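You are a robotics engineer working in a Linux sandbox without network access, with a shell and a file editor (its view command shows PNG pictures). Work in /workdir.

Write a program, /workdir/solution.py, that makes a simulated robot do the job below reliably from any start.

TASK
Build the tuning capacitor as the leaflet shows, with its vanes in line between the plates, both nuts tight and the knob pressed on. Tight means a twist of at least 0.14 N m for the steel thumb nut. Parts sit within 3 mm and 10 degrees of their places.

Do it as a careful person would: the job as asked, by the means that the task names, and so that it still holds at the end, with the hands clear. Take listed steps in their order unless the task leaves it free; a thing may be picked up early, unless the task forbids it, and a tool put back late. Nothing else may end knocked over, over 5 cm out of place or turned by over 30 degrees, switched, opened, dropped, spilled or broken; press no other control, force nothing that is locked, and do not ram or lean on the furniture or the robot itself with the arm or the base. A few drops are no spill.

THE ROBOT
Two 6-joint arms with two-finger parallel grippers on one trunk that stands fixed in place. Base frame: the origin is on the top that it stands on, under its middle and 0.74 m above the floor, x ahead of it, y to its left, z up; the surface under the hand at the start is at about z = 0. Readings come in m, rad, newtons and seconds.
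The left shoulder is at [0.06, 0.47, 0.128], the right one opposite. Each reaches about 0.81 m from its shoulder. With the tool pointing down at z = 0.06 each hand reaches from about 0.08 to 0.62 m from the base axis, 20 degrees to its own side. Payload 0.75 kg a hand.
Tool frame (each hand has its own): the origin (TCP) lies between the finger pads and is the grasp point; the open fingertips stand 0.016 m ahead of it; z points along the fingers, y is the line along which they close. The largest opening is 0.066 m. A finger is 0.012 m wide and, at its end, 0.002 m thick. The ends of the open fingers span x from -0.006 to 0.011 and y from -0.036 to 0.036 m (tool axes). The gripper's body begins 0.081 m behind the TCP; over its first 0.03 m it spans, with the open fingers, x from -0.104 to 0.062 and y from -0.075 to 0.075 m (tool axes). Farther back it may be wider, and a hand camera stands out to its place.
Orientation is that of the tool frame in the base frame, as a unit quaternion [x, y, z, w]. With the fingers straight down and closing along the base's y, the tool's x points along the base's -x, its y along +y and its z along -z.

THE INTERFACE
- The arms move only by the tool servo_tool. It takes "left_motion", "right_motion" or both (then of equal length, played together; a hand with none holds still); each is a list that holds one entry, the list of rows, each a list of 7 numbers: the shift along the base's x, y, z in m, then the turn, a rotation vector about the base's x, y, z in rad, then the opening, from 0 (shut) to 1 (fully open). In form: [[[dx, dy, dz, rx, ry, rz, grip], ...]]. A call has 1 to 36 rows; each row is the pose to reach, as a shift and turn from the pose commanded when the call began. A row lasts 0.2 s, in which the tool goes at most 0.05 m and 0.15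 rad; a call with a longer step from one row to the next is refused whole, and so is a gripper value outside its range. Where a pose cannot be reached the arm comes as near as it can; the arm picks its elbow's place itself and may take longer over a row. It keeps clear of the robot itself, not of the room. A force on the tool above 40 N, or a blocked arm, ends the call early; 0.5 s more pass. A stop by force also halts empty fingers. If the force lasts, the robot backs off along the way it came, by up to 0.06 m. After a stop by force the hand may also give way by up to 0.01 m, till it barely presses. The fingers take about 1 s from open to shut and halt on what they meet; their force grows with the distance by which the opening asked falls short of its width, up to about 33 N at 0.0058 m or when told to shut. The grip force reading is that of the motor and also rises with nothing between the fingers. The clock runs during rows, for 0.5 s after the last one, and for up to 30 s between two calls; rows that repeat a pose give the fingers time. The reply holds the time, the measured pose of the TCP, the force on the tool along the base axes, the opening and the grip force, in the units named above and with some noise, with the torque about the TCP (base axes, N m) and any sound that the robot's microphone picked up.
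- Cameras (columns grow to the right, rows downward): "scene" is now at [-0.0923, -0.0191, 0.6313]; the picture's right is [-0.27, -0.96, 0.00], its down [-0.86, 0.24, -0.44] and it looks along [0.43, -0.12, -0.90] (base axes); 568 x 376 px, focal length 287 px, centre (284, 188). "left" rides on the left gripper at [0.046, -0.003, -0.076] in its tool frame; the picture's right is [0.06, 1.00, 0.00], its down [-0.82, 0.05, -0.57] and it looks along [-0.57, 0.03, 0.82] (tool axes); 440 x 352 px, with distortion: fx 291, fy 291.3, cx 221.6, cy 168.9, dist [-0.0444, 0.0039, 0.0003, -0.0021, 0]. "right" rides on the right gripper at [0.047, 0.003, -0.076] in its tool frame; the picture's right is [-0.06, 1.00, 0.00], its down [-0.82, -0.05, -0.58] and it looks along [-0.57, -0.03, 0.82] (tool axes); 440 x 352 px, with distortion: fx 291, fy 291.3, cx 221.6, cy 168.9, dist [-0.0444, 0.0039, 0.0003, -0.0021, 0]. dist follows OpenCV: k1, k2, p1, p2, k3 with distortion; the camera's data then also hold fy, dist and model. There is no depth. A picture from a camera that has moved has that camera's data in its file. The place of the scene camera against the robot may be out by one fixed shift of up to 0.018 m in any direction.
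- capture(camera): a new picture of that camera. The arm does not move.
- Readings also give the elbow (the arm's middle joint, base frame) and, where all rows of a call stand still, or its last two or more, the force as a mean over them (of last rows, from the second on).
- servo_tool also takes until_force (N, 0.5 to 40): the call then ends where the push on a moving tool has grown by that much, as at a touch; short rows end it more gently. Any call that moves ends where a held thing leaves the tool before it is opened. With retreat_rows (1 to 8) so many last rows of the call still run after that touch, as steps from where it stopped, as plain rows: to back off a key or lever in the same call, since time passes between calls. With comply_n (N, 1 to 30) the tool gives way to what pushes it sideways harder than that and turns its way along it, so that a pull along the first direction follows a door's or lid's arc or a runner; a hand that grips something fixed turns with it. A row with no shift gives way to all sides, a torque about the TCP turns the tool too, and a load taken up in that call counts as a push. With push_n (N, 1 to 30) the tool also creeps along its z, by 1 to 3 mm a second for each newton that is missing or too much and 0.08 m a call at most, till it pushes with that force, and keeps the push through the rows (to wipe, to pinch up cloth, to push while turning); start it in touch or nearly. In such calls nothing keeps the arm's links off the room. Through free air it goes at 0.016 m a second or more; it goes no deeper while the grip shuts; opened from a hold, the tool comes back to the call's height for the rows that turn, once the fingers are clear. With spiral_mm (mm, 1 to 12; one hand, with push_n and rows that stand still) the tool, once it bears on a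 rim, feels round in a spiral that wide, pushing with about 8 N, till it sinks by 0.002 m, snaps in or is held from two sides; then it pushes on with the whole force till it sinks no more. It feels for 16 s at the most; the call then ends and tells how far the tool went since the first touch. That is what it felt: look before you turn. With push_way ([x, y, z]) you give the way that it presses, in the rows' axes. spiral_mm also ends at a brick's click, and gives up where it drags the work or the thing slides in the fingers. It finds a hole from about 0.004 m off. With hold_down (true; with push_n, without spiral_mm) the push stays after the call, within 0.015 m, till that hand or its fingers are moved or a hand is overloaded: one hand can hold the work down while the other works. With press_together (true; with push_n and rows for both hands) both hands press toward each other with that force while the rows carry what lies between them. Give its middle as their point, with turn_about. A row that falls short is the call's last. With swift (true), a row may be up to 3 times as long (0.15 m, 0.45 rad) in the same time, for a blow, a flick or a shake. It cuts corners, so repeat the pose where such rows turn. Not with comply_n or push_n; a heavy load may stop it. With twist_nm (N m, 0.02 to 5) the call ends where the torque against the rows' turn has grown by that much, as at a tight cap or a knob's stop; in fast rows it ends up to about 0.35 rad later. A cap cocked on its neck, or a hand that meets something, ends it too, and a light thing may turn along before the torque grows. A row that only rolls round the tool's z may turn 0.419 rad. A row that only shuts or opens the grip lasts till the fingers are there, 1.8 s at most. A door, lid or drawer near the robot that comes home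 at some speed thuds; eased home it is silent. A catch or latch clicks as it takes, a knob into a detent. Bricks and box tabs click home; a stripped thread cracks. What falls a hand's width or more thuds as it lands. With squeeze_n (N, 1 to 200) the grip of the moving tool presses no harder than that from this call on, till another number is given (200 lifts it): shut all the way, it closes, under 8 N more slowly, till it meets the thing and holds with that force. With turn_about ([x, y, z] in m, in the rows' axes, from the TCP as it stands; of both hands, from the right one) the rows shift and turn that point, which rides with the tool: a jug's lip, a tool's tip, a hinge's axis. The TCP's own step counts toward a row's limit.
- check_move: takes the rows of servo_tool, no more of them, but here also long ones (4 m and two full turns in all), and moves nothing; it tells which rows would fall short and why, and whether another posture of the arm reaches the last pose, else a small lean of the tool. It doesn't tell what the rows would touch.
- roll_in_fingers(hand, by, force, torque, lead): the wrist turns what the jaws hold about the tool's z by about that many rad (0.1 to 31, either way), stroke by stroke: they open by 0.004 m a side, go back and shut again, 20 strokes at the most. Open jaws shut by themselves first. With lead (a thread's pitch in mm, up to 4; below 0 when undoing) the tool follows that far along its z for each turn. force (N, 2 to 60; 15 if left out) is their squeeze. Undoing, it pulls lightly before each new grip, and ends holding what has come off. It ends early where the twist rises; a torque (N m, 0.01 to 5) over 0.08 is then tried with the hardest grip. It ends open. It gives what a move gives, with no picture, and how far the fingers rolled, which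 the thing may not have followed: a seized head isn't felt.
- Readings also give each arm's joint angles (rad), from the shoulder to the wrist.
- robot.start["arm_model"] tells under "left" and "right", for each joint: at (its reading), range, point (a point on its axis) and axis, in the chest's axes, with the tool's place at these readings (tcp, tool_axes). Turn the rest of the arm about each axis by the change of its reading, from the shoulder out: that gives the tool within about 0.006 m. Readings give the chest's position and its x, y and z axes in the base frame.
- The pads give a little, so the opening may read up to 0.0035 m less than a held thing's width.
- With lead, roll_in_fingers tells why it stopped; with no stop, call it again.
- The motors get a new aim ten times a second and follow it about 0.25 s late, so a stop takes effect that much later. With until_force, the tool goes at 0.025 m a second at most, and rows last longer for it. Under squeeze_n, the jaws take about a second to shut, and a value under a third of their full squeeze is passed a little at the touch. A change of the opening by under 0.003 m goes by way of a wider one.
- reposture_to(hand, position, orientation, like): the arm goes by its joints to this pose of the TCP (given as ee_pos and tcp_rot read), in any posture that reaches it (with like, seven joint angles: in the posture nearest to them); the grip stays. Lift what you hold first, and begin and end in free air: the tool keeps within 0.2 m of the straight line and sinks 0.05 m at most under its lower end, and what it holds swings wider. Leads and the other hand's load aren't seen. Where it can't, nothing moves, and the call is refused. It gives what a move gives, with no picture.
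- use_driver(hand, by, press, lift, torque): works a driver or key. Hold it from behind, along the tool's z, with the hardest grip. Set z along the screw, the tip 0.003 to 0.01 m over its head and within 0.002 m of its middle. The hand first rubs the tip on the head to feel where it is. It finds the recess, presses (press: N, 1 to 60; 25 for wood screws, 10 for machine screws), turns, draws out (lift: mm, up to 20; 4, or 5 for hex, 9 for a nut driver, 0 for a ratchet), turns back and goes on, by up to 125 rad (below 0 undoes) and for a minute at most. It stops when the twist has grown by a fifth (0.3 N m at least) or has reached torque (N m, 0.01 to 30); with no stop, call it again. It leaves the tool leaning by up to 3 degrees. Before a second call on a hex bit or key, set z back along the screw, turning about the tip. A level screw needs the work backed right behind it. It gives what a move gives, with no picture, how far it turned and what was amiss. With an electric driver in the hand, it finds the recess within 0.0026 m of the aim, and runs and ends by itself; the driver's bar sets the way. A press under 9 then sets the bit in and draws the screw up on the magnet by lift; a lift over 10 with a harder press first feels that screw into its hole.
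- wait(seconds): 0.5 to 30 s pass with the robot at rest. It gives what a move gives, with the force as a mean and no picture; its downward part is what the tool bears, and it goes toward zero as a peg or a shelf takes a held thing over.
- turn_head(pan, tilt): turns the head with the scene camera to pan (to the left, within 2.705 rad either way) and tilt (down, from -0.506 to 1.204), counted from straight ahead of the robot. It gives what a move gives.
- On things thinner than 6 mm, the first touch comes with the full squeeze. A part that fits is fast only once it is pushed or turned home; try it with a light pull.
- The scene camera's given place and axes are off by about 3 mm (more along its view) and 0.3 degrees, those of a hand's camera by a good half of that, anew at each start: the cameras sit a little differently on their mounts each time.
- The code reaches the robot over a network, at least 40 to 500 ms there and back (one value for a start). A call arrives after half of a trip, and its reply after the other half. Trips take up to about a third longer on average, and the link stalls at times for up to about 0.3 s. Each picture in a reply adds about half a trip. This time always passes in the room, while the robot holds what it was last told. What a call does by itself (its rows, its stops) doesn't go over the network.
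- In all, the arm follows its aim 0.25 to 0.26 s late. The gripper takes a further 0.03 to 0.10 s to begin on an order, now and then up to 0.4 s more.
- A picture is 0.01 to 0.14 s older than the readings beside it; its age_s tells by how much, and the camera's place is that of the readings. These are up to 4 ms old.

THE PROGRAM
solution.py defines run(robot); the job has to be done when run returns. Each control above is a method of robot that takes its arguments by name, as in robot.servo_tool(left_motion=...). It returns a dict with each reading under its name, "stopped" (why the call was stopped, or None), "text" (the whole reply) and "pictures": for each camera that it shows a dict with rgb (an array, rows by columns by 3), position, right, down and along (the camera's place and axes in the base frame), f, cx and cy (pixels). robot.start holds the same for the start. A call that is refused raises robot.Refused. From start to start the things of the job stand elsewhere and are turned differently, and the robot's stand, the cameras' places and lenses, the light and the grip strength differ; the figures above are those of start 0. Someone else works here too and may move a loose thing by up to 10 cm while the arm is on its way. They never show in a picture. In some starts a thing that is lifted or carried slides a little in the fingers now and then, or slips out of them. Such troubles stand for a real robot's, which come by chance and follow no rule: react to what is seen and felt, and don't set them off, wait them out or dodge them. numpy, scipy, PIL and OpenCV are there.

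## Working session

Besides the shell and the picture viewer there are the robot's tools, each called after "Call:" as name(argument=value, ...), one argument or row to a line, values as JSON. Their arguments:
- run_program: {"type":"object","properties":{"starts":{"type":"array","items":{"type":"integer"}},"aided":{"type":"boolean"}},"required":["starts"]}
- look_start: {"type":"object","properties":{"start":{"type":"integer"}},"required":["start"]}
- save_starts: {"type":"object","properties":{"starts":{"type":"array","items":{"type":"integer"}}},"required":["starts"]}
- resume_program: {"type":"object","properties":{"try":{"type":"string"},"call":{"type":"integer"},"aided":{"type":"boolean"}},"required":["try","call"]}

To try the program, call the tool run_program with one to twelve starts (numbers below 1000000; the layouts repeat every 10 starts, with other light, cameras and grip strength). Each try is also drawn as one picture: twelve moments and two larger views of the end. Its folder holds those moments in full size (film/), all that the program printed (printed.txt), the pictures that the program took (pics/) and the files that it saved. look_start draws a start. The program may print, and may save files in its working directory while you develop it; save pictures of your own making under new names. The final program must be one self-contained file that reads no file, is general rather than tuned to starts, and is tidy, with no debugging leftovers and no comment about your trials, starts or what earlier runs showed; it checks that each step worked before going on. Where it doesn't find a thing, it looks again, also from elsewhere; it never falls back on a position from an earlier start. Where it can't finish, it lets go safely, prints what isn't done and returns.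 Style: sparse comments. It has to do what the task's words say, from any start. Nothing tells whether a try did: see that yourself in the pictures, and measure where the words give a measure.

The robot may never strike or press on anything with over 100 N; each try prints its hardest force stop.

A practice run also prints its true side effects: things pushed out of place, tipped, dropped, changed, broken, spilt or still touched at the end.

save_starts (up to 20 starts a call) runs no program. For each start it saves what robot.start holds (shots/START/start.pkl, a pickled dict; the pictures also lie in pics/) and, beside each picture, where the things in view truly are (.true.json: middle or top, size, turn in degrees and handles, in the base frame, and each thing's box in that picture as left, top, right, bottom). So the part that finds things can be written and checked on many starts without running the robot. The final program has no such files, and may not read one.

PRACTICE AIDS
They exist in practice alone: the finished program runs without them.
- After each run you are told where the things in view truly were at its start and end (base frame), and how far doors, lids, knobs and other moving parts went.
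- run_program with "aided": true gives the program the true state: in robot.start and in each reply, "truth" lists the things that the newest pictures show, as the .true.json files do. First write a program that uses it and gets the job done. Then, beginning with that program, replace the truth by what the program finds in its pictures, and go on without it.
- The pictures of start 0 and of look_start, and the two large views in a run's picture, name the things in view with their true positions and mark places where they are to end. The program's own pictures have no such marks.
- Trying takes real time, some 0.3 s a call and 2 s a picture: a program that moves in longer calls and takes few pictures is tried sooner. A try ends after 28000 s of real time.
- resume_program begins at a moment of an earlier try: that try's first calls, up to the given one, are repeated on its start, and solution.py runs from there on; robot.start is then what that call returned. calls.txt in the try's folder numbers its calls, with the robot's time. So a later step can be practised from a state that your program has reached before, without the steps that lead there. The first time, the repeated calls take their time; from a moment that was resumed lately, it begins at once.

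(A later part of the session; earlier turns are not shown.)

```bash
cd /workdir && cat src/50_world.py
```

```text
# ---------------------------------------------------------------- calibration

class Calibration:
    """A Kalman filter over both arms' errors and the foot's pose, fed by pictures of the foot."""
    ARM = np.r_[0.015, 0.012, 0.012, 0.04, 0.035, 0.035, 0.015, 0.015, 0.1, [0.8 * MM] * 3, [0.003] * 3]
    LOCAL = spread(0.1, 0.12, 0.04, 0.03)

    def __init__(self, arms, foot):
        self.arms, self.foot = arms, foot
        self.restart()

    def block(self, arm):
        first = 15 * self.arms.index(arm)
        return slice(first, first + 15)

    def restart(self):
        self.P = np.diag(np.r_[self.ARM, self.ARM, np.zeros(6)] ** 2)
        self.P[30:, 30:] = spread(12, 0.3, 0.03, 2)

    def predict(self, view, T):
        """A thing's pose in a hand camera's axes, and how the arm's errors change it."""
        arm = view.arm
        seen = inv(arm.camera(view.q)) @ T
        slope = [log6(inv(seen) @ inv(arm.camera(view.q, arm.errors + d)) @ T) / 1e-5 for d in 1e-5 * np.eye(15)]
        return seen, np.stack(slope, 1)

    def loosened(self, xy, yaw):
        """The covariance with room for the foot to have been pushed."""
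        P = self.P.copy()
        P[30:, 30:] += spread(xy, 0, 0, yaw)
        return P

    def update(self, view, model, rough=False):
        prior, slope = self.predict(view, self.foot)
        J = np.zeros((6, 36))
        J[:, self.block(view.arm)], J[:, 30:] = slope, np.eye(6)
        for P, least_score, least_count in ((self.P, 0.45, 30), (self.loosened(6, 4), 0.62, 70)):
            S = J @ P @ J.T + self.LOCAL
            trials = [np.eye(4)]
            if rough or S[0, 0] + S[1, 1] > (4 * MM) ** 2:
                turns = [spin(angle * DEG) for angle in (0, -4, 4, -8, 8)]
                trials.append(inv(prior) @ search(view, Model(FOOT_BODY, model.blockers), prior, S, 45, turns).T)
            found = search(view, model, prior, S, 6, trials)
            if found.score > least_score and found.count > least_count and found.cost < 60:
                gain = P @ J.T @ np.linalg.inv(S)
                self.correct(view.arm, gain @ log6(inv(prior) @ found.T), P - gain @ (S - found.cov) @ gain.T)
                view.T = view.arm.camera(view.q)
                return True
        return False

    def correct(self, viewer, step, P):
        for arm in self.arms:
            arm.errors = arm.errors + step[self.block(arm)]
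        self.foot, self.P = self.foot @ exp6(step[30:]), P
        self.P[self.block(viewer), self.block(viewer)] += np.diag((0.003 * self.ARM) ** 2)


# ---------------------------------------------------------------- the bench, and getting about over it

class Item:
    """A part with its pose and that pose's covariance."""

    def __init__(self, kind, T, cov=None, score=0.0):
        self.kind, self.T, self.cov, self.score = kind, T, cov, score

    @property
    def place(self):
        return act(self.T, self.kind.middle)[:2]

    def solids(self):
        return self.kind.model.at(self.T)

    def covers(self, point, margin):
        hull = cv2.convexHull(np.float32(act(self.T, self.kind.standing.corners())[:, :2]))
        return cv2.pointPolygonTest(hull, (float(point[0]), float(point[1])), True) > -margin

    def matches(self, other, within):
        return self.kind.upright is other.kind.upright and np.linalg.norm(self.place - other.place) < within


class Bench:
    """Knows where things stand and moves the hands over them."""
    CEILING = 0.152
    GLANCES = [(0, 0, 0), (-0.055, 0, 0), (0, 0, 0.7), (0, 0, -0.7), (-0.02, 0.04, 0), (-0.02, -0.04, 0),
               (0, 0, 1.5), (0, 0, -1.5)]

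    def __init__(self, robot):
        self.robot = robot
        self.arms = [Arm(robot, 'left'), Arm(robot, 'right')]
        self.items, self.built, self.fixtures = [], [], MAST.at(np.eye(4))
        self.board = self.calibration = None
        self.todo = seats()

    @property
    def foot(self):
        return self.calibration.foot

    def stack(self):
        """The solids of the parts that have been put on, in the foot's axes."""
        return [solid for item in self.built for solid in item.solids()]

    def assembly(self):
        return [(s, self.foot @ T) for s, T in FOOT.standing.solids + self.stack()]

    def room(self, without=None):
        loose = [s for item in self.items if item is not without for s in item.solids()]
        return Room(BOARD.model.at(self.board) + self.assembly() + self.fixtures + loose)

    def beyond_board(self, points):
        local = (np.atleast_2d(points)[:, :2] - self.board[:2, 3]) @ self.board[:2, :2]
        return (np.abs(local) - BOARD.model.corners()[:, :2].max(0)).max(1)

    def grounds(self, point, margin=0.0):
        """The heights of what may be under this point."""
        out = self.beyond_board(point)[0]
        return [z for z, possible in ((BOARD.height, out < margin), (0.0, out >= -margin)) if possible]

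    def lifted(self, arm, tool):
        points = hand_shape(66)[0]
        if arm.held:
            points = np.vstack([points, act(arm.held.T, arm.held.kind.model.corners())])
        return shift(z=max(0.0, self.CEILING - act(tool, points)[:, 2].min())) @ tool

    def way(self, arm, goal):
        stops = [self.lifted(arm, arm.tool()), self.lifted(arm, goal), goal]
        return [T for T, before in zip(stops, [arm.tool()] + stops)
                if T is goal or np.abs(gap(before, T)).max() > 3 * MM]

    def go(self, arm, *goals, **options):
        arrived = arm.move(*goals, **options)
        if arm.held and arm.width < arm.held.kind.width - 6 * MM:
            raise Trouble(f'the {arm.held.kind.name} slipped out of the fingers')
        if not arrived:
            raise Trouble(f'the {arm.side} arm did not arrive: {arm.reply["stopped"] or "it fell short"}')

    def park(self, arm):
        side = np.sign(arm.shoulder[1])
        goal = pointing_down(arm.shoulder[0] + 0.17, arm.shoulder[1] - 0.09 * side, 0.25, -0.5 * side)
        if apart(arm.tool(), goal) > 0.03 or arm.tool()[2, 3] < 0.22:
            self.go(arm, *self.way(arm, self.lifted(arm, goal)))

    def make_way(self, arm):
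        self.park(self.arms[1 - self.arms.index(arm)])

    def travel(self, arm, goal, **options):
        """Goes to a pose over the top of everything, with the other arm out of the way."""
        self.make_way(arm)
        self.go(arm, *self.way(arm, goal), **options)

    def possible(self, arm, goal):
        """Whether the arm can travel to a pose; the other arm is parked for the test."""
        try:
            path = arm.route(self.way(arm, goal))
        except Trouble:
            return False
        self.make_way(arm)
        return arm.can(path)

    def glances(self, arm, place, yaw, back):
        """Pictures of a place from above everything, each taken from elsewhere."""
        for farther, aside, turn_by in self.GLANCES:
            goal = self.lifted(arm, pointing_down(*place, 0, yaw + turn_by) @ shift(back + farther, aside))
            if self.room().clearance(goal, FULL_OPEN) > 0.008 and self.possible(arm, goal):
                self.travel(arm, goal, grip=FULL_OPEN, rest=2 * (arm.width < 0.06))
                yield arm.look()


# ---------------------------------------------------------------- finding things

class Finder(Bench):
    """Finds the foot, the board, the leaflet and the loose parts."""
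    KINDS = [PLATE, END_PLATE, VANE, KNOB, SHAFT, SLEEVE, NUT]
    TIPPED = [pose(turn([a * DEG, b * DEG, 0])) for a, b in ((0, 0), (0, 11), (0, -11), (0, 22), (0, -22), (7, 0), (-7, 0))]

    def __init__(self, robot):
        super().__init__(robot)
        self.eye = self.plan_view = None
        self.homes, self.misses = [], []

    def overview(self):
        for arm in self.arms:
            self.park(arm)
        return View(self.robot.capture(camera='scene')['pictures']['scene'])

    def locate(self, view, model, yaws, z, centres, step, least):
        """The pose of a large thing that stands near one of these centres, or None."""
        rows = np.vstack([scan(view, model, yaws, z, centre, 0.25, step) for centre in centres])
        fits = [fit(view, model, inv(view.T) @ shift(x, y, z) @ spin(yaw), spread(6, 6, 0.4, 3))
                for _, x, y, yaw in rows[np.argsort(-rows[:, 0])[:5]]]
        found = max(fits, key=lambda found: found.score * found.count / (found.count + 40))
        T = view.T @ found.T
        return shift(T[0, 3], T[1, 3], z) @ spin(yaw_of(T)) if found.score > least else None

    def find_foot(self):
        centres = [(x, y) for x in (0.15, 0.4) for y in (-0.25, 0, 0.25)]
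        for pan, tilt in ((-0.15, 1.15), (0.35, 1.0), (-0.6, 1.0)):
            self.robot.turn_head(pan=pan, tilt=tilt)
            foot = self.locate(self.overview(), FOOT.standing, FOOT.yaws(5 * MM), BOARD.height, centres, 3 * MM, 0.7)
            if foot is not None:
                return foot
        raise Stuck('the foot is nowhere to be seen')

    def calibrate(self):
        for arm in self.arms:
            self.park(arm)
            for turn_by in (0.0, 0.6, -0.6):
                if turn_by or arm.width < 0.06:
                    self.go(arm, arm.tool() @ spin(turn_by), grip=FULL_OPEN, rest=4)
                if arm.find_fingers(arm.look()):
                    break
        self.calibration = Calibration(self.arms, self.find_foot())
        views = []
        for arm in self.arms:
            toward = self.foot[:2, 3] - arm.shoulder[:2]
            heading, side = np.arctan2(toward[1], toward[0]), np.sign(arm.shoulder[1])
            for yaw, back, z, lean in ((0.3, 0.09, 0.2, 0), (1.3, 0.07, 0.17, 0), (-1.3, 0.08, 0.17, 0),
                                       (-0.2, 0.15, 0.175, 0.35), (0, 0.045, 0.165, 0)):
                for nearer in np.arange(0, 0.4, 0.02):
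                    goal = pointing_down(*(self.foot[:2, 3] - nearer * toward), z, heading + side * yaw)
                    goal = goal @ shift(back) @ pitch(-lean)
                    if arm.joints(goal) is not None and arm.joints(goal)[2] > 0.7:
                        self.travel(arm, goal)
                        views.append(arm.look())
                        self.calibration.update(views[-1], FOOT.standing, rough=True)
                        break
        self.calibration.restart()
        good = [view.arm for view in views if self.calibration.update(view, FOOT.standing)]
        if any(good.count(arm) < 3 for arm in self.arms):
            raise Stuck('the hand cameras do not show the foot well enough')
        return views

    def prepare(self):
        """Calibrates the arms and cameras on the foot, and takes stock."""
        views, view = self.calibrate(), self.overview()
        found = search(view, FOOT.standing, inv(view.T) @ self.foot, spread(12, 10, 0.15, 0.7), 14)
        self.eye = view.T = self.foot @ inv(found.T) if found.score > 0.5 else view.T
        self.find_furniture(view)
        for arm in self.arms:
            arm.balance = self.white_balance([view for view in views if view.arm is arm])
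        self.survey(view)
        self.homes = [Item(item.kind, item.T) for item in self.items]

    def find_furniture(self, view):
        prior = inv(view.T) @ self.foot @ shift(z=-BOARD.height)
        found = search(view, BOARD.model, prior, spread(40, 0.5, 0.1, 3), 30, [spin(a * DEG) for a in (0, -4, 4, 90)])
        if found.score < 0.5:
            raise Stuck('the board under the foot is not to be seen')
        T = view.T @ found.T
        self.board = shift(T[0, 3], T[1, 3]) @ spin(yaw_of(T))
        behind = [self.board[:2, 3] + (0.27, y) for y in (-0.12, 0.12)]
        leaflet = self.locate(view, LEAFLET.model, np.arange(-20, 21) * DEG, 0.0, behind, 4 * MM, 0.55)
        if leaflet is not None:
            self.fixtures += LEAFLET.model.at(leaflet)

    def white_balance(self, views):
        """Colour gains that make the board grey."""
        grid = np.stack(np.meshgrid(*[np.linspace(-0.95, 0.95, 40)] * 2, [1.0]), -1).reshape(-1, 3)
        points = act(self.board, grid * BOARD.model.corners().max(0))
        points = points[np.linalg.norm(points[:, :2] - self.foot[:2, 3], axis=1) > 0.11]
        colours = np.vstack([view.sample(uv[None])[0][view.sees(uv)] for view in views for uv in [view.project(points)]])
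        shares = np.median(colours / colours.mean(1, keepdims=True).clip(1), 0)
        return np.float32(1 / shares)

    def foot_model(self):
        return FOOT.standing.behind(self.stack())

    def scene(self):
        """A picture of the scene camera; a foot that it shows to have moved is found anew."""
        view, model = self.overview(), self.foot_model()
        view.T = self.eye
        if fit(view, model, inv(view.T) @ self.foot, spread(1, 1, 0.1, 0.5)).score < 0.6:
            foot = self.locate(view, model, FOOT.yaws(5 * MM), BOARD.height, [self.foot[:2, 3]], 3 * MM, 0.65)
            if foot is not None:
                self.calibration.foot, self.calibration.P = foot, self.calibration.loosened(4, 2)
        return view

    def spot(self, view, kind, centre, radius):
        """Parts of one kind that a picture shows within a circle, the likeliest first."""
        far = view.T[2, 3] > 0.45
        step = (2.5 if kind.flat else 1.5) * MM * (1 if far else 0.65)
        if kind.tint:
            places = blobs(view, kind.tint, 0.018, *((200, 900) if kind is SHAFT else (20, 500)))
            if kind is SHAFT:
                places = places + 9 * MM * unit((places - view.T[:3, 3]) * [1, 1, 0])
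            tiles = [(p[:2], 0.024) for p in places if np.linalg.norm(p[:2] - centre) < radius]
        else:
            count = int(2 * radius / 0.15) + 1
            size = 2 * radius / count
            offsets = (np.arange(count) + 0.5) * size - radius
            tiles = [(centre + (x, y), size) for x in offsets for y in offsets]
        found, margin = [], 0.2 if self.homes else 0.13
        for place, size in tiles:
            rim = np.c_[ring(*place, size / 3, 8), np.full(8, 0.015)]
            if self.beyond_board(rim).min() > margin or not view.sees(view.project(rim)).any():
                continue
            if far and kind.tint:
                found.append(self.guess(view, kind, place))
                continue
            for form in [kind] + ([LYING[kind]] if kind in LYING and not far else []):
                for ground in self.grounds(place, size / 2):
                    for z in ground + np.array(kind.raised[:1] if far else kind.raised):
                        for merit, x, y, yaw in scan(view, form.standing, form.yaws(1.6 * step), z, place, size, step):
                            if merit > 0.28 and ground in self.grounds(np.array([x, y]), 8 * MM):
                                found += [self.judge(view, form, shift(x, y, z) @ spin(yaw + other))
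                                          for other in ([0] if form is kind else np.arange(4) * np.pi / 2)]
        kept = []
        for item in sorted(found, key=lambda item: -item.score):
            if item.score > (0.85 if far else 0.5) and self.beyond_board(item.place)[0] < margin:
                if not any(item.matches(other, 0.65 * kind.width + 3 * MM) for other in kept):
                    kept.append(item)
        return kept

    def guess(self, view, kind, place):
        """A part of which only a patch of colour shows."""
        z = self.grounds(place)[0]
        if kind is not SHAFT:
            place = view.on_level(view.project(np.r_[place, 0.018]), z + kind.height / 2)[0]
        return Item(kind, shift(place[0], place[1], z), spread(4, 1, 0.2, 0.1), 0.9)

    def judge(self, view, kind, T):
        """Fits a part that rests level, or else one that has come down on something."""
        model, prior = kind.standing.behind(self.fixtures, T), inv(view.T) @ T
        cov = spread(3, 1.2, 1.0 if kind is SHAFT else 0.25, 8 if kind.period else 0.1)
        found = fit(view, model, prior, cov, reaches=(2, 1.5, 1.5) if view.T[2, 3] > 0.45 else (3, 2, 1.5, 1.5))
        if kind.flat and self.homes and 0.35 < found.score < 0.85:
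            tipped = search(view, model, prior, spread(4, 6, 10, 8), 5, self.TIPPED)
            found = tipped if tipped.score > found.score + 0.12 else found
        shown = found.count / max(1, len(shown_edges(kind.standing, found.T)))
        return Item(kind, view.T @ found.T, found.cov, found.score * min(1, shown / 0.6))

    def confirm(self, view, item, eye):
        """The part as a second picture shows it, which also tells how high it lies; or None."""
        ray = np.r_[unit(act(inv(item.T), eye)), 0, 0, 0]
        cov = item.cov + (8 * MM) ** 2 * np.outer(ray, ray) + spread(0.5, 0.5, 0.3, 0.3)
        found = search(view, item.kind.standing.behind(self.assembly(), item.T), inv(view.T) @ item.T, cov, 8)
        T = view.T @ found.T
        if found.score < 0.5 or not -0.006 < T[2, 3] < 0.05:
            return None
        levels = [ground + raised for ground in self.grounds(item.place, 0.012) for raised in item.kind.raised]
        level = min(levels, key=lambda z: abs(z - T[2, 3]))
        if abs(level - T[2, 3]) > 4.5 * MM or tilt_of(T) > 3 * DEG:
            return Item(item.kind, T, found.cov + spread(0.5, 1, 0.2, 0.1), found.score)
        return self.judge(view, item.kind, shift(*view.on_level(view.project(T[:3, 3]), level)[0]) @ spin(yaw_of(T)))

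    def sighted(self, view, kind, centre, radius):
        """Parts of one kind in a picture, but for those that would lie within something else."""
        view.hide_solids(self.assembly() + self.fixtures, 2)
        others = [Item(FOOT, self.foot)] + [item for item in self.items if item.kind.upright is not kind]
        return [item for item in self.spot(view, kind, centre, radius)
                if kind.flat and item.score > 0.8 or not any(other.covers(item.place, 2 * MM) for other in others)]

    def note(self, found):
        self.items = [item for item in self.items if not any(item.matches(new, 0.012) for new in found)] + found

    def survey(self, view=None):
        """Takes stock of the loose parts with the scene camera."""
        view = self.plan_view = view or self.scene()
        view.balance = self.white_balance([view])
        known, self.items = self.items, []
        for kind in self.KINDS:
            if any(seat.kind is kind for seat in self.todo):
                self.items += self.sighted(view, kind, self.board[:2, 3], 0.45)
        self.items += [item for item in known if not any(item.matches(new, 0.02) for new in self.items)]

    def seek(self, kind, place):
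        """Looks round a place with the nearer hand's camera."""
        for arm in sorted(self.arms, key=lambda arm: np.linalg.norm(place - arm.shoulder[:2])):
            toward = place - arm.shoulder[:2]
            for view in self.glances(arm, place, np.arctan2(toward[1], toward[0]), 0.07):
                self.note(self.sighted(view, kind, place, 0.11))
                return

    def comb(self, kind, around):
        """Searches the bench for a part, yielding after each look."""
        yield self.survey()
        grid = [self.board[:2, 3] + (x, y) for x in np.linspace(-0.2, 0.16, 4) for y in np.linspace(-0.33, 0.33, 6)]
        for place in sorted(grid + [around], key=lambda place: np.linalg.norm(place - around)):
            yield self.seek(kind, place)
        raise Stuck(f'no {kind.name} is to be found where it can be taken')

    def resting_places(self, item):
        """Where a part can be set down: rows of its middle's place, the height there and its yaw, if that matters."""
        others = [other for other in self.items if other is not item] + [Item(FOOT, self.foot)]
        homes = [home for home in self.homes if home.kind is item.kind and item.kind.flat
                 and not any(other.covers(home.place, 0.01) for other in others)]
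        for home in sorted(homes, key=lambda home: np.linalg.norm(home.place - item.place)):
            yield home.place, home.T[2, 3], yaw_of(home.T)
        view, reach = self.plan_view, item.kind.radius + 0.018
        edges = np.max(view.edge_maps(), 0)
        patch = np.vstack([ring(0, 0, r, 16) for r in np.linspace(0.003, reach, 8)])
        places = []
        for x in np.arange(-0.12, 0.121, 0.015):
            for y in np.arange(-0.25, 0.251, 0.015):
                place = act(self.board, [x, y, BOARD.height])
                uv = view.project(np.c_[patch, np.zeros(len(patch))] + place)
                if self.beyond_board(place)[0] < -reach and view.sees(uv).all():
                    if not any(other.covers(place, reach) for other in others):
                        u, v = np.rint(uv).astype(int).T + 80
                        busy = np.mean(edges[v, u] > 0.3)
                        places.append((10 * busy + np.linalg.norm(place - item.T[:3, 3]), place))
        for _, place in sorted(places, key=lambda row: row[0])[:200:4]:
            yield place[:2], BOARD.height, None
```

```bash
cd /workdir && cat src/60_skills.py
```

```text
# ---------------------------------------------------------------- taking parts up and setting them down

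def lean_of(tool):
    """How far the fingers point toward where the camera looks."""
    return np.arctan2(-tool[2, 0], -tool[2, 2])


class Handler(Finder):
    """Chooses grips, picks parts up and watches them in the fingers."""
    STEADY = spread(0.3, 0.15, 0.3, 0.6)
    SLIDING = spread((3, 0.3), 3, (1, 6), 1)

    def __init__(self, robot):
        super().__init__(robot)
        self.failed = []

    def opening(self, kind):
        return min(FULL_OPEN, kind.width + (10 if kind.flat else 9) * MM)

    def hand_cost(self, arm, tool, width, room):
        """How awkward a pose of the hand is; None where it cannot be taken."""
        clearance = room.clearance(tool, width)
        if clearance < 0.8 * MM or arm.joints(shift(z=0.025) @ tool) is None:
            return None
        joints = [arm.joints(tool), arm.passing(self.lifted(arm, shift(z=0.02) @ tool))]
        if any(q is None for q in joints):
            return None
        corners = act(tool, hand_shape(round(width / MM))[0])
        overhang = max(0.0, self.beyond_board(corners[corners[:, 2] < 0.2]).max(initial=0))
        overhang *= 1 + 4 * abs(lean_of(tool))
        stretched = sum(max(0.0, 0.8 - min(q[k] for q in joints)) for k in (2, 4))
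        twisted = max(0.0, abs(joints[0][5]) - 2.2)
        return 0.5 * max(0.0, 5 - clearance / MM) + overhang / 0.03 + 5 * stretched + 3 * twisted

    def put_poses(self, arm, seat, in_tool, room):
        """Ways to hold a part over its seat: rows of cost, the seat's pose and the height of letting go."""
        options = []
        for T in seat.turns():
            for rise in (1 * MM, 4 * MM, 7 * MM):
                tool = self.foot @ shift(z=rise) @ T @ inv(in_tool)
                key = (arm.side, *(tool[:3] * 400).round().ravel())
                if key not in room.known:
                    room.known[key] = self.hand_cost(arm, tool, seat.kind.width + 6 * MM, room)
                if room.known[key] is not None:
                    askew = abs(wrap(yaw_of(inv(self.foot) @ tool @ DOWN)))
                    options.append((room.known[key] + 0.8 * askew + rise / 0.005, T, max(seat.stop, T[2, 3] + rise)))
        return sorted(options, key=lambda option: option[0])

    def clutter(self, view, item, tool):
        """How much the picture shows of other things where the fingertips would land."""
        half = self.opening(item.kind) / 2
        pad = [(x * MM, side * (half + y * MM), 0.0165) for x in range(-5, 11) for y in range(-2, 6) for side in (1, -1)]
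        uv = view.project(act(tool, pad))
        own = cv2.convexHull(np.float32(view.project(act(item.T, item.kind.standing.corners()))))
        uv = uv[view.sees(uv) & [cv2.pointPolygonTest(own, tuple(p), True) < -2.5 for p in uv.tolist()]]
        u, v = np.rint(uv).astype(int).T + 80
        return 8 * np.max([m[v, u] for m in view.edge_maps()], 0).clip(0.25).sum() / len(pad) - 2 * len(uv) / len(pad)

    def grips(self, item, arms, room, view=None):
        """Rows of cost, arm and grip (in the part's axes) for all the ways to take hold of a part."""
        for arm in arms:
            for grip in item.kind.grips:
                tips = act(item.T @ grip, hand_shape(round(self.opening(item.kind) / MM))[0])
                tips = tips[tips[:, 2] < tips[:, 2].min() + 0.012]
                depth = max(self.grounds(tip, 4 * MM)[0] - tip[2] for tip in tips)
                grip = shift(z=np.clip(depth + 1.2 * MM, 0, 6.5 * MM)) @ grip
                tool = item.T @ grip
                cost = self.hand_cost(arm, tool, self.opening(item.kind), room)
                failures = sum(np.all(np.abs(gap(tool, T)) < [0.006] * 3 + [0.4] * 3) for T in self.failed)
                if cost is not None and failures < 2:
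                    cost += 0.3 * abs(arm.joints(tool)[5] - (arm.q[5] if view else 0)) + 4 * failures
                    if view is not None and not item.kind.flat:
                        cost += 3 * self.clutter(view, item, tool)
                    yield cost + (arm.side == 'left'), arm, grip

    def best(self, item, options):
        for _, arm, grip in sorted(options, key=lambda option: option[0])[:16]:
            if self.possible(arm, item.T @ grip):
                return arm, grip
        return None

    def plan(self, item, seat, arms, view=None):
        """The best arm and grip for taking a part straight to its seat, or None."""
        if item.kind is not seat.kind:
            return None
        room, options = self.room(item), []
        for cost, arm, grip in self.grips(item, arms, room, view):
            puts = self.put_poses(arm, seat, inv(grip), room)
            if puts:
                options.append((cost + puts[0][0], arm, grip))
        return self.best(item, options)

    def put_lean(self, item, grip):
        """The lean at which a part taken with this grip is set down, and what it then lacks of standing upright."""
        lean = lean_of(grip)
        if item.kind is item.kind.upright:
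            return lean, 0.0
        put = 0.0 if abs(lean) < 0.1 else -35 * DEG if lean > 0 else 50 * DEG
        return put, np.pi / 2 - abs(lean - put)

    def plan_relay(self, item, arms, view=None):
        """The best arm and grip for setting a part down elsewhere, upright if that can be."""
        return self.best(item, [(cost + 6 * self.put_lean(item, grip)[1], arm, grip)
                                for cost, arm, grip in self.grips(item, arms, self.room(item), view)])

    def clear_height(self, poses, width, room):
        """The least rise at which the hand can pass through these poses."""
        between = [pose(A[:3, :3], A[:3, 3] + t * (B - A)[:3, 3])
                   for A, B in zip(poses, poses[1:]) for t in np.linspace(0, 1, 5)]
        for rise in np.arange(0, 0.12, 0.008):
            if min(room.clearance(shift(z=rise) @ T, width) for T in between) > 7 * MM:
                return rise
        return None

    def refine(self, view, item, doubt):
        item.cov = item.cov + spread(doubt, 0.8 * doubt, 0.1, 0.1)
        model = item.kind.standing.behind(self.assembly(), item.T)
        found = search(view, model, inv(view.T) @ item.T, item.cov, 6)
        if found.score > 0.42:
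            item.T, item.cov = view.T @ found.T, found.cov
        return found.score > 0.42

    def approach(self, arm, item, grip):
        """Looks at a part from two places above; returns it as they show it, with the last picture."""
        self.items.remove(item)
        seen = eye = None
        for view in islice(self.glances(arm, item.place, yaw_of(item.T @ grip @ DOWN), 0.06 + item.kind.radius / 3), 3):
            found = seen and self.confirm(view, seen, eye)
            if found:
                self.note([found])
                return found, view
            seen = min(self.sighted(view, item.kind.upright, item.T[:2, 3], 0.035), default=None,
                       key=lambda seen: np.linalg.norm(seen.place - item.place) / 0.05 - seen.score)
            eye = view.T[:3, 3]
        self.misses.append(item)
        return None, None

    def hover_over(self, arm, item, grip):
        """Measures a part from two places near by and ends above it; returns whether it is still there."""
        kind, room = item.kind, self.room(item)
        above = shift(z=kind.height + 0.012 - act(grip, hand_shape(66)[0])[:, 2].min()) @ grip
        for back in (0.015, 0.0) if kind.flat else (-0.022, 0.022, 0.0):
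            near = above @ shift(back)
            rise = self.clear_height([item.T @ near, item.T @ above], FULL_OPEN, room)
            if rise is not None and self.possible(arm, shift(z=rise) @ item.T @ near):
                self.travel(arm, shift(z=rise) @ item.T @ near, grip=FULL_OPEN)
                if not self.refine(arm.look(), item, 0.25 + 2 * abs(lean_of(grip))):
                    return False
                self.go(arm, shift(z=rise) @ item.T @ above)
                return self.refine(arm.look(), item, 0.25)
        self.travel(arm, self.lifted(arm, item.T @ above), grip=self.opening(kind))
        return True

    def grasp(self, arm, item, grip):
        """Closes the fingers on a part and lifts it."""
        if not self.hover_over(arm, item, grip):
            return False
        kind, tips, tool = item.kind, [TIPS[:3, 3]], item.T @ grip
        overlap = kind.height - act(grip, hand_shape(66)[0])[:, 2].min()
        over = shift(z=0.03 if kind is SHAFT else overlap + 0.004) @ tool
        if arm.tool()[2, 3] - over[2, 3] > 0.012:
            self.go(arm, arm.tool(), grip=self.opening(kind), rest=2)
        self.go(arm, over, grip=self.opening(kind), rest=2)
        arm.settle(over, tips, 1.0 * MM)
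        self.go(arm, tool, speed=0.08, contact=overlap < 2.5 * MM)
        if arm.tool()[2, 3] - tool[2, 3] > 4.5 * MM:
            return False
        if overlap < 2.5 * MM:
            self.go(arm, shift(z=-3.5 * MM) @ tool, speed=0.03, contact=True)
        else:
            arm.settle(tool, tips, 1.2 * MM, 3)
        if not self.close_on(arm, item, grip):
            return False
        self.items.remove(item)
        if kind is SHAFT:
            self.fixtures.append((HOLDER, item.T))
            self.go(arm, shift(z=0.035) @ arm.tool(), speed=0.08)
        self.go(arm, self.lifted(arm, arm.tool()))
        return True

    def close_on(self, arm, item, grip):
        arm.jaws(0, squeeze_n=200)
        if abs(arm.width + 1.5 * MM - item.kind.width) > 3.5 * MM:
            return False
        arm.held = Item(item.kind, inv(arm.tool()) @ item.T, score=0.7)
        arm.held.T[1, 3] = inv(grip)[1, 3]
        arm.held.origin = item.T
        self.regard(arm, spread(0.8, 0.25, 0.5, 2 if item.kind.period else 0.1))
        return True

    def regard(self, arm, cov=STEADY):
        """Looks how the part lies in the fingers; returns the picture with that part masked."""
        view, held = arm.look(), arm.held
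        prior = arm.hand @ held.T
        rods = [(s, T) for s, T in self.assembly() if s in RODS or s in dict(SHAFT.model.solids)]
        model = held.kind.model.behind(rods, view.T @ prior)
        found = search(view, model, prior, cov, 2)
        if found.score < 0.8 * held.score or found.cost > 15:
            pads = inv(held.T) @ TIPS @ shift(z=-4 * MM)
            sliding = adjoint(pads) @ self.SLIDING @ adjoint(pads).T + self.STEADY
            angles = (0, -5, 5, -12, 12) if held.kind.flat or held.kind is SHAFT else (0,)
            again = search(view, model, prior, sliding, 30, [pads @ pitch(a * DEG) @ inv(pads) for a in angles], 3)
            if again.score > found.score + (0.15 if found.cost < 15 else 0.03):
                found = again
        held.T, held.score = inv(arm.hand) @ found.T, max(found.score, 0.6)
        view.hide_solids(held.kind.model.at(view.T @ found.T), 3)
        held.view = view
        return view

    def let_go(self, arm, width):
        arm.jaws(width)
        arm.held = None
        self.go(arm, self.lifted(arm, arm.tool()))

    def set_down(self, arm, tool):
        held = arm.held
        self.travel(arm, shift(z=0.025) @ tool)
        self.go(arm, shift(z=0.006) @ tool, speed=0.08)
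        arm.settle(shift(z=0.006) @ tool, [TIPS[:3, 3]], 1.5 * MM, 3)
        self.go(arm, tool, speed=0.03, contact=True)
        self.let_go(arm, self.opening(held.kind))

    def relay(self, arm, item, grip, seat):
        """Sets the held part down where it can be taken for its seat."""
        room, lean, held = self.room(), self.put_lean(item, grip)[0], arm.held
        hand = hand_shape(round(self.opening(held.kind) / MM))[0]
        for place, level, heading in self.resting_places(item):
            options = []
            for yaw in np.arange(24) * 15 * DEG:
                tool = pointing_down(0, 0, 0, yaw, lean)
                if heading is not None:
                    tool = spin(wrap(heading - yaw_of(tool @ held.T), np.pi)) @ tool
                lowest = act(tool @ held.T, held.kind.model.corners())[:, 2].min() - level
                lowest = min(lowest, act(tool, hand)[:, 2].min() - MM - self.grounds(place)[0])
                tool = shift(*(place - act(tool @ held.T, held.kind.middle)[:2]), -lowest) @ tool
                cost = self.hand_cost(arm, tool, self.opening(held.kind), room)
                if cost is not None and not any(np.abs(tool - other).max() < 0.05 for _, other in options):
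                    options.append((cost + 0.3 * np.abs(arm.joints(tool) - arm.q).sum(), tool))
            for _, tool in sorted(options, key=lambda option: option[0])[:6 if seat.kind.period else 1]:
                T = shift(*place, level) @ spin(yaw_of(tool @ held.T)) @ shift(*-seat.kind.middle[:2])
                moved = Item(seat.kind, T, spread(4, 1, 0.2, 0.1), 1.0)
                if self.possible(arm, tool) and self.plan(moved, seat, self.arms):
                    self.set_down(arm, tool)
                    self.items.append(moved)
                    return
        raise Trouble(f'there is no room to set the {seat.kind.name} down')

    def choose(self, seat):
        """A part for this seat, with the arm and the grip that suit it; one that may lie on others goes first."""
        def missed(item):
            return sum(item.matches(miss, 0.012) for miss in self.misses)

        def doubt(item):
            off_board = np.clip(self.beyond_board(item.place)[0] / 0.01, 0, 1) + (self.beyond_board(item.place)[0] > 0.13)
            return 3 * missed(item) + off_board - round(item.score, 1) - np.sign(seat.T[1, 3]) * item.place[1]

        items = sorted((item for item in self.items if item.kind.upright is seat.kind and missed(item) < 2), key=doubt)
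        strays = [item for item in items if item.kind.flat and not any(item.matches(home, 0.015) for home in self.homes)]
        for group in (strays, items):
            for planner in (lambda item: self.plan(item, seat, self.arms), lambda item: self.plan_relay(item, self.arms)):
                for item in group:
                    choice = planner(item)
                    if choice:
                        return (item, *choice)
        return None

    def pick(self, seat):
        """Takes up a part for this seat; returns the arm that holds it."""
        last, looks = self.foot[:2, 3], None
        for _ in range(12):
            while (chosen := self.choose(seat)) is None:
                looks = looks or self.comb(seat.kind, last)
                next(looks)
            item, arm, grip = chosen
            last = item.place
            item, view = self.approach(arm, item, grip)
            if item is not None:
                direct = self.plan(item, seat, [arm], view) or self.plan(item, seat, self.arms)
                choice = direct or self.plan_relay(item, [arm], view) or self.plan_relay(item, self.arms)
                if choice is None:
                    self.misses.append(item)
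                    continue
                arm, grip = choice
                if self.grasp(arm, item, grip):
                    if direct:
                        return arm
                    self.relay(arm, item, grip, seat)
                    continue
                self.failed.append(item.T @ grip)
                self.items.remove(item)
                self.let_go(arm, max(arm.width, self.opening(seat.kind)))
            self.survey()
        raise Stuck(f'no {seat.kind.name} could be picked up')
```

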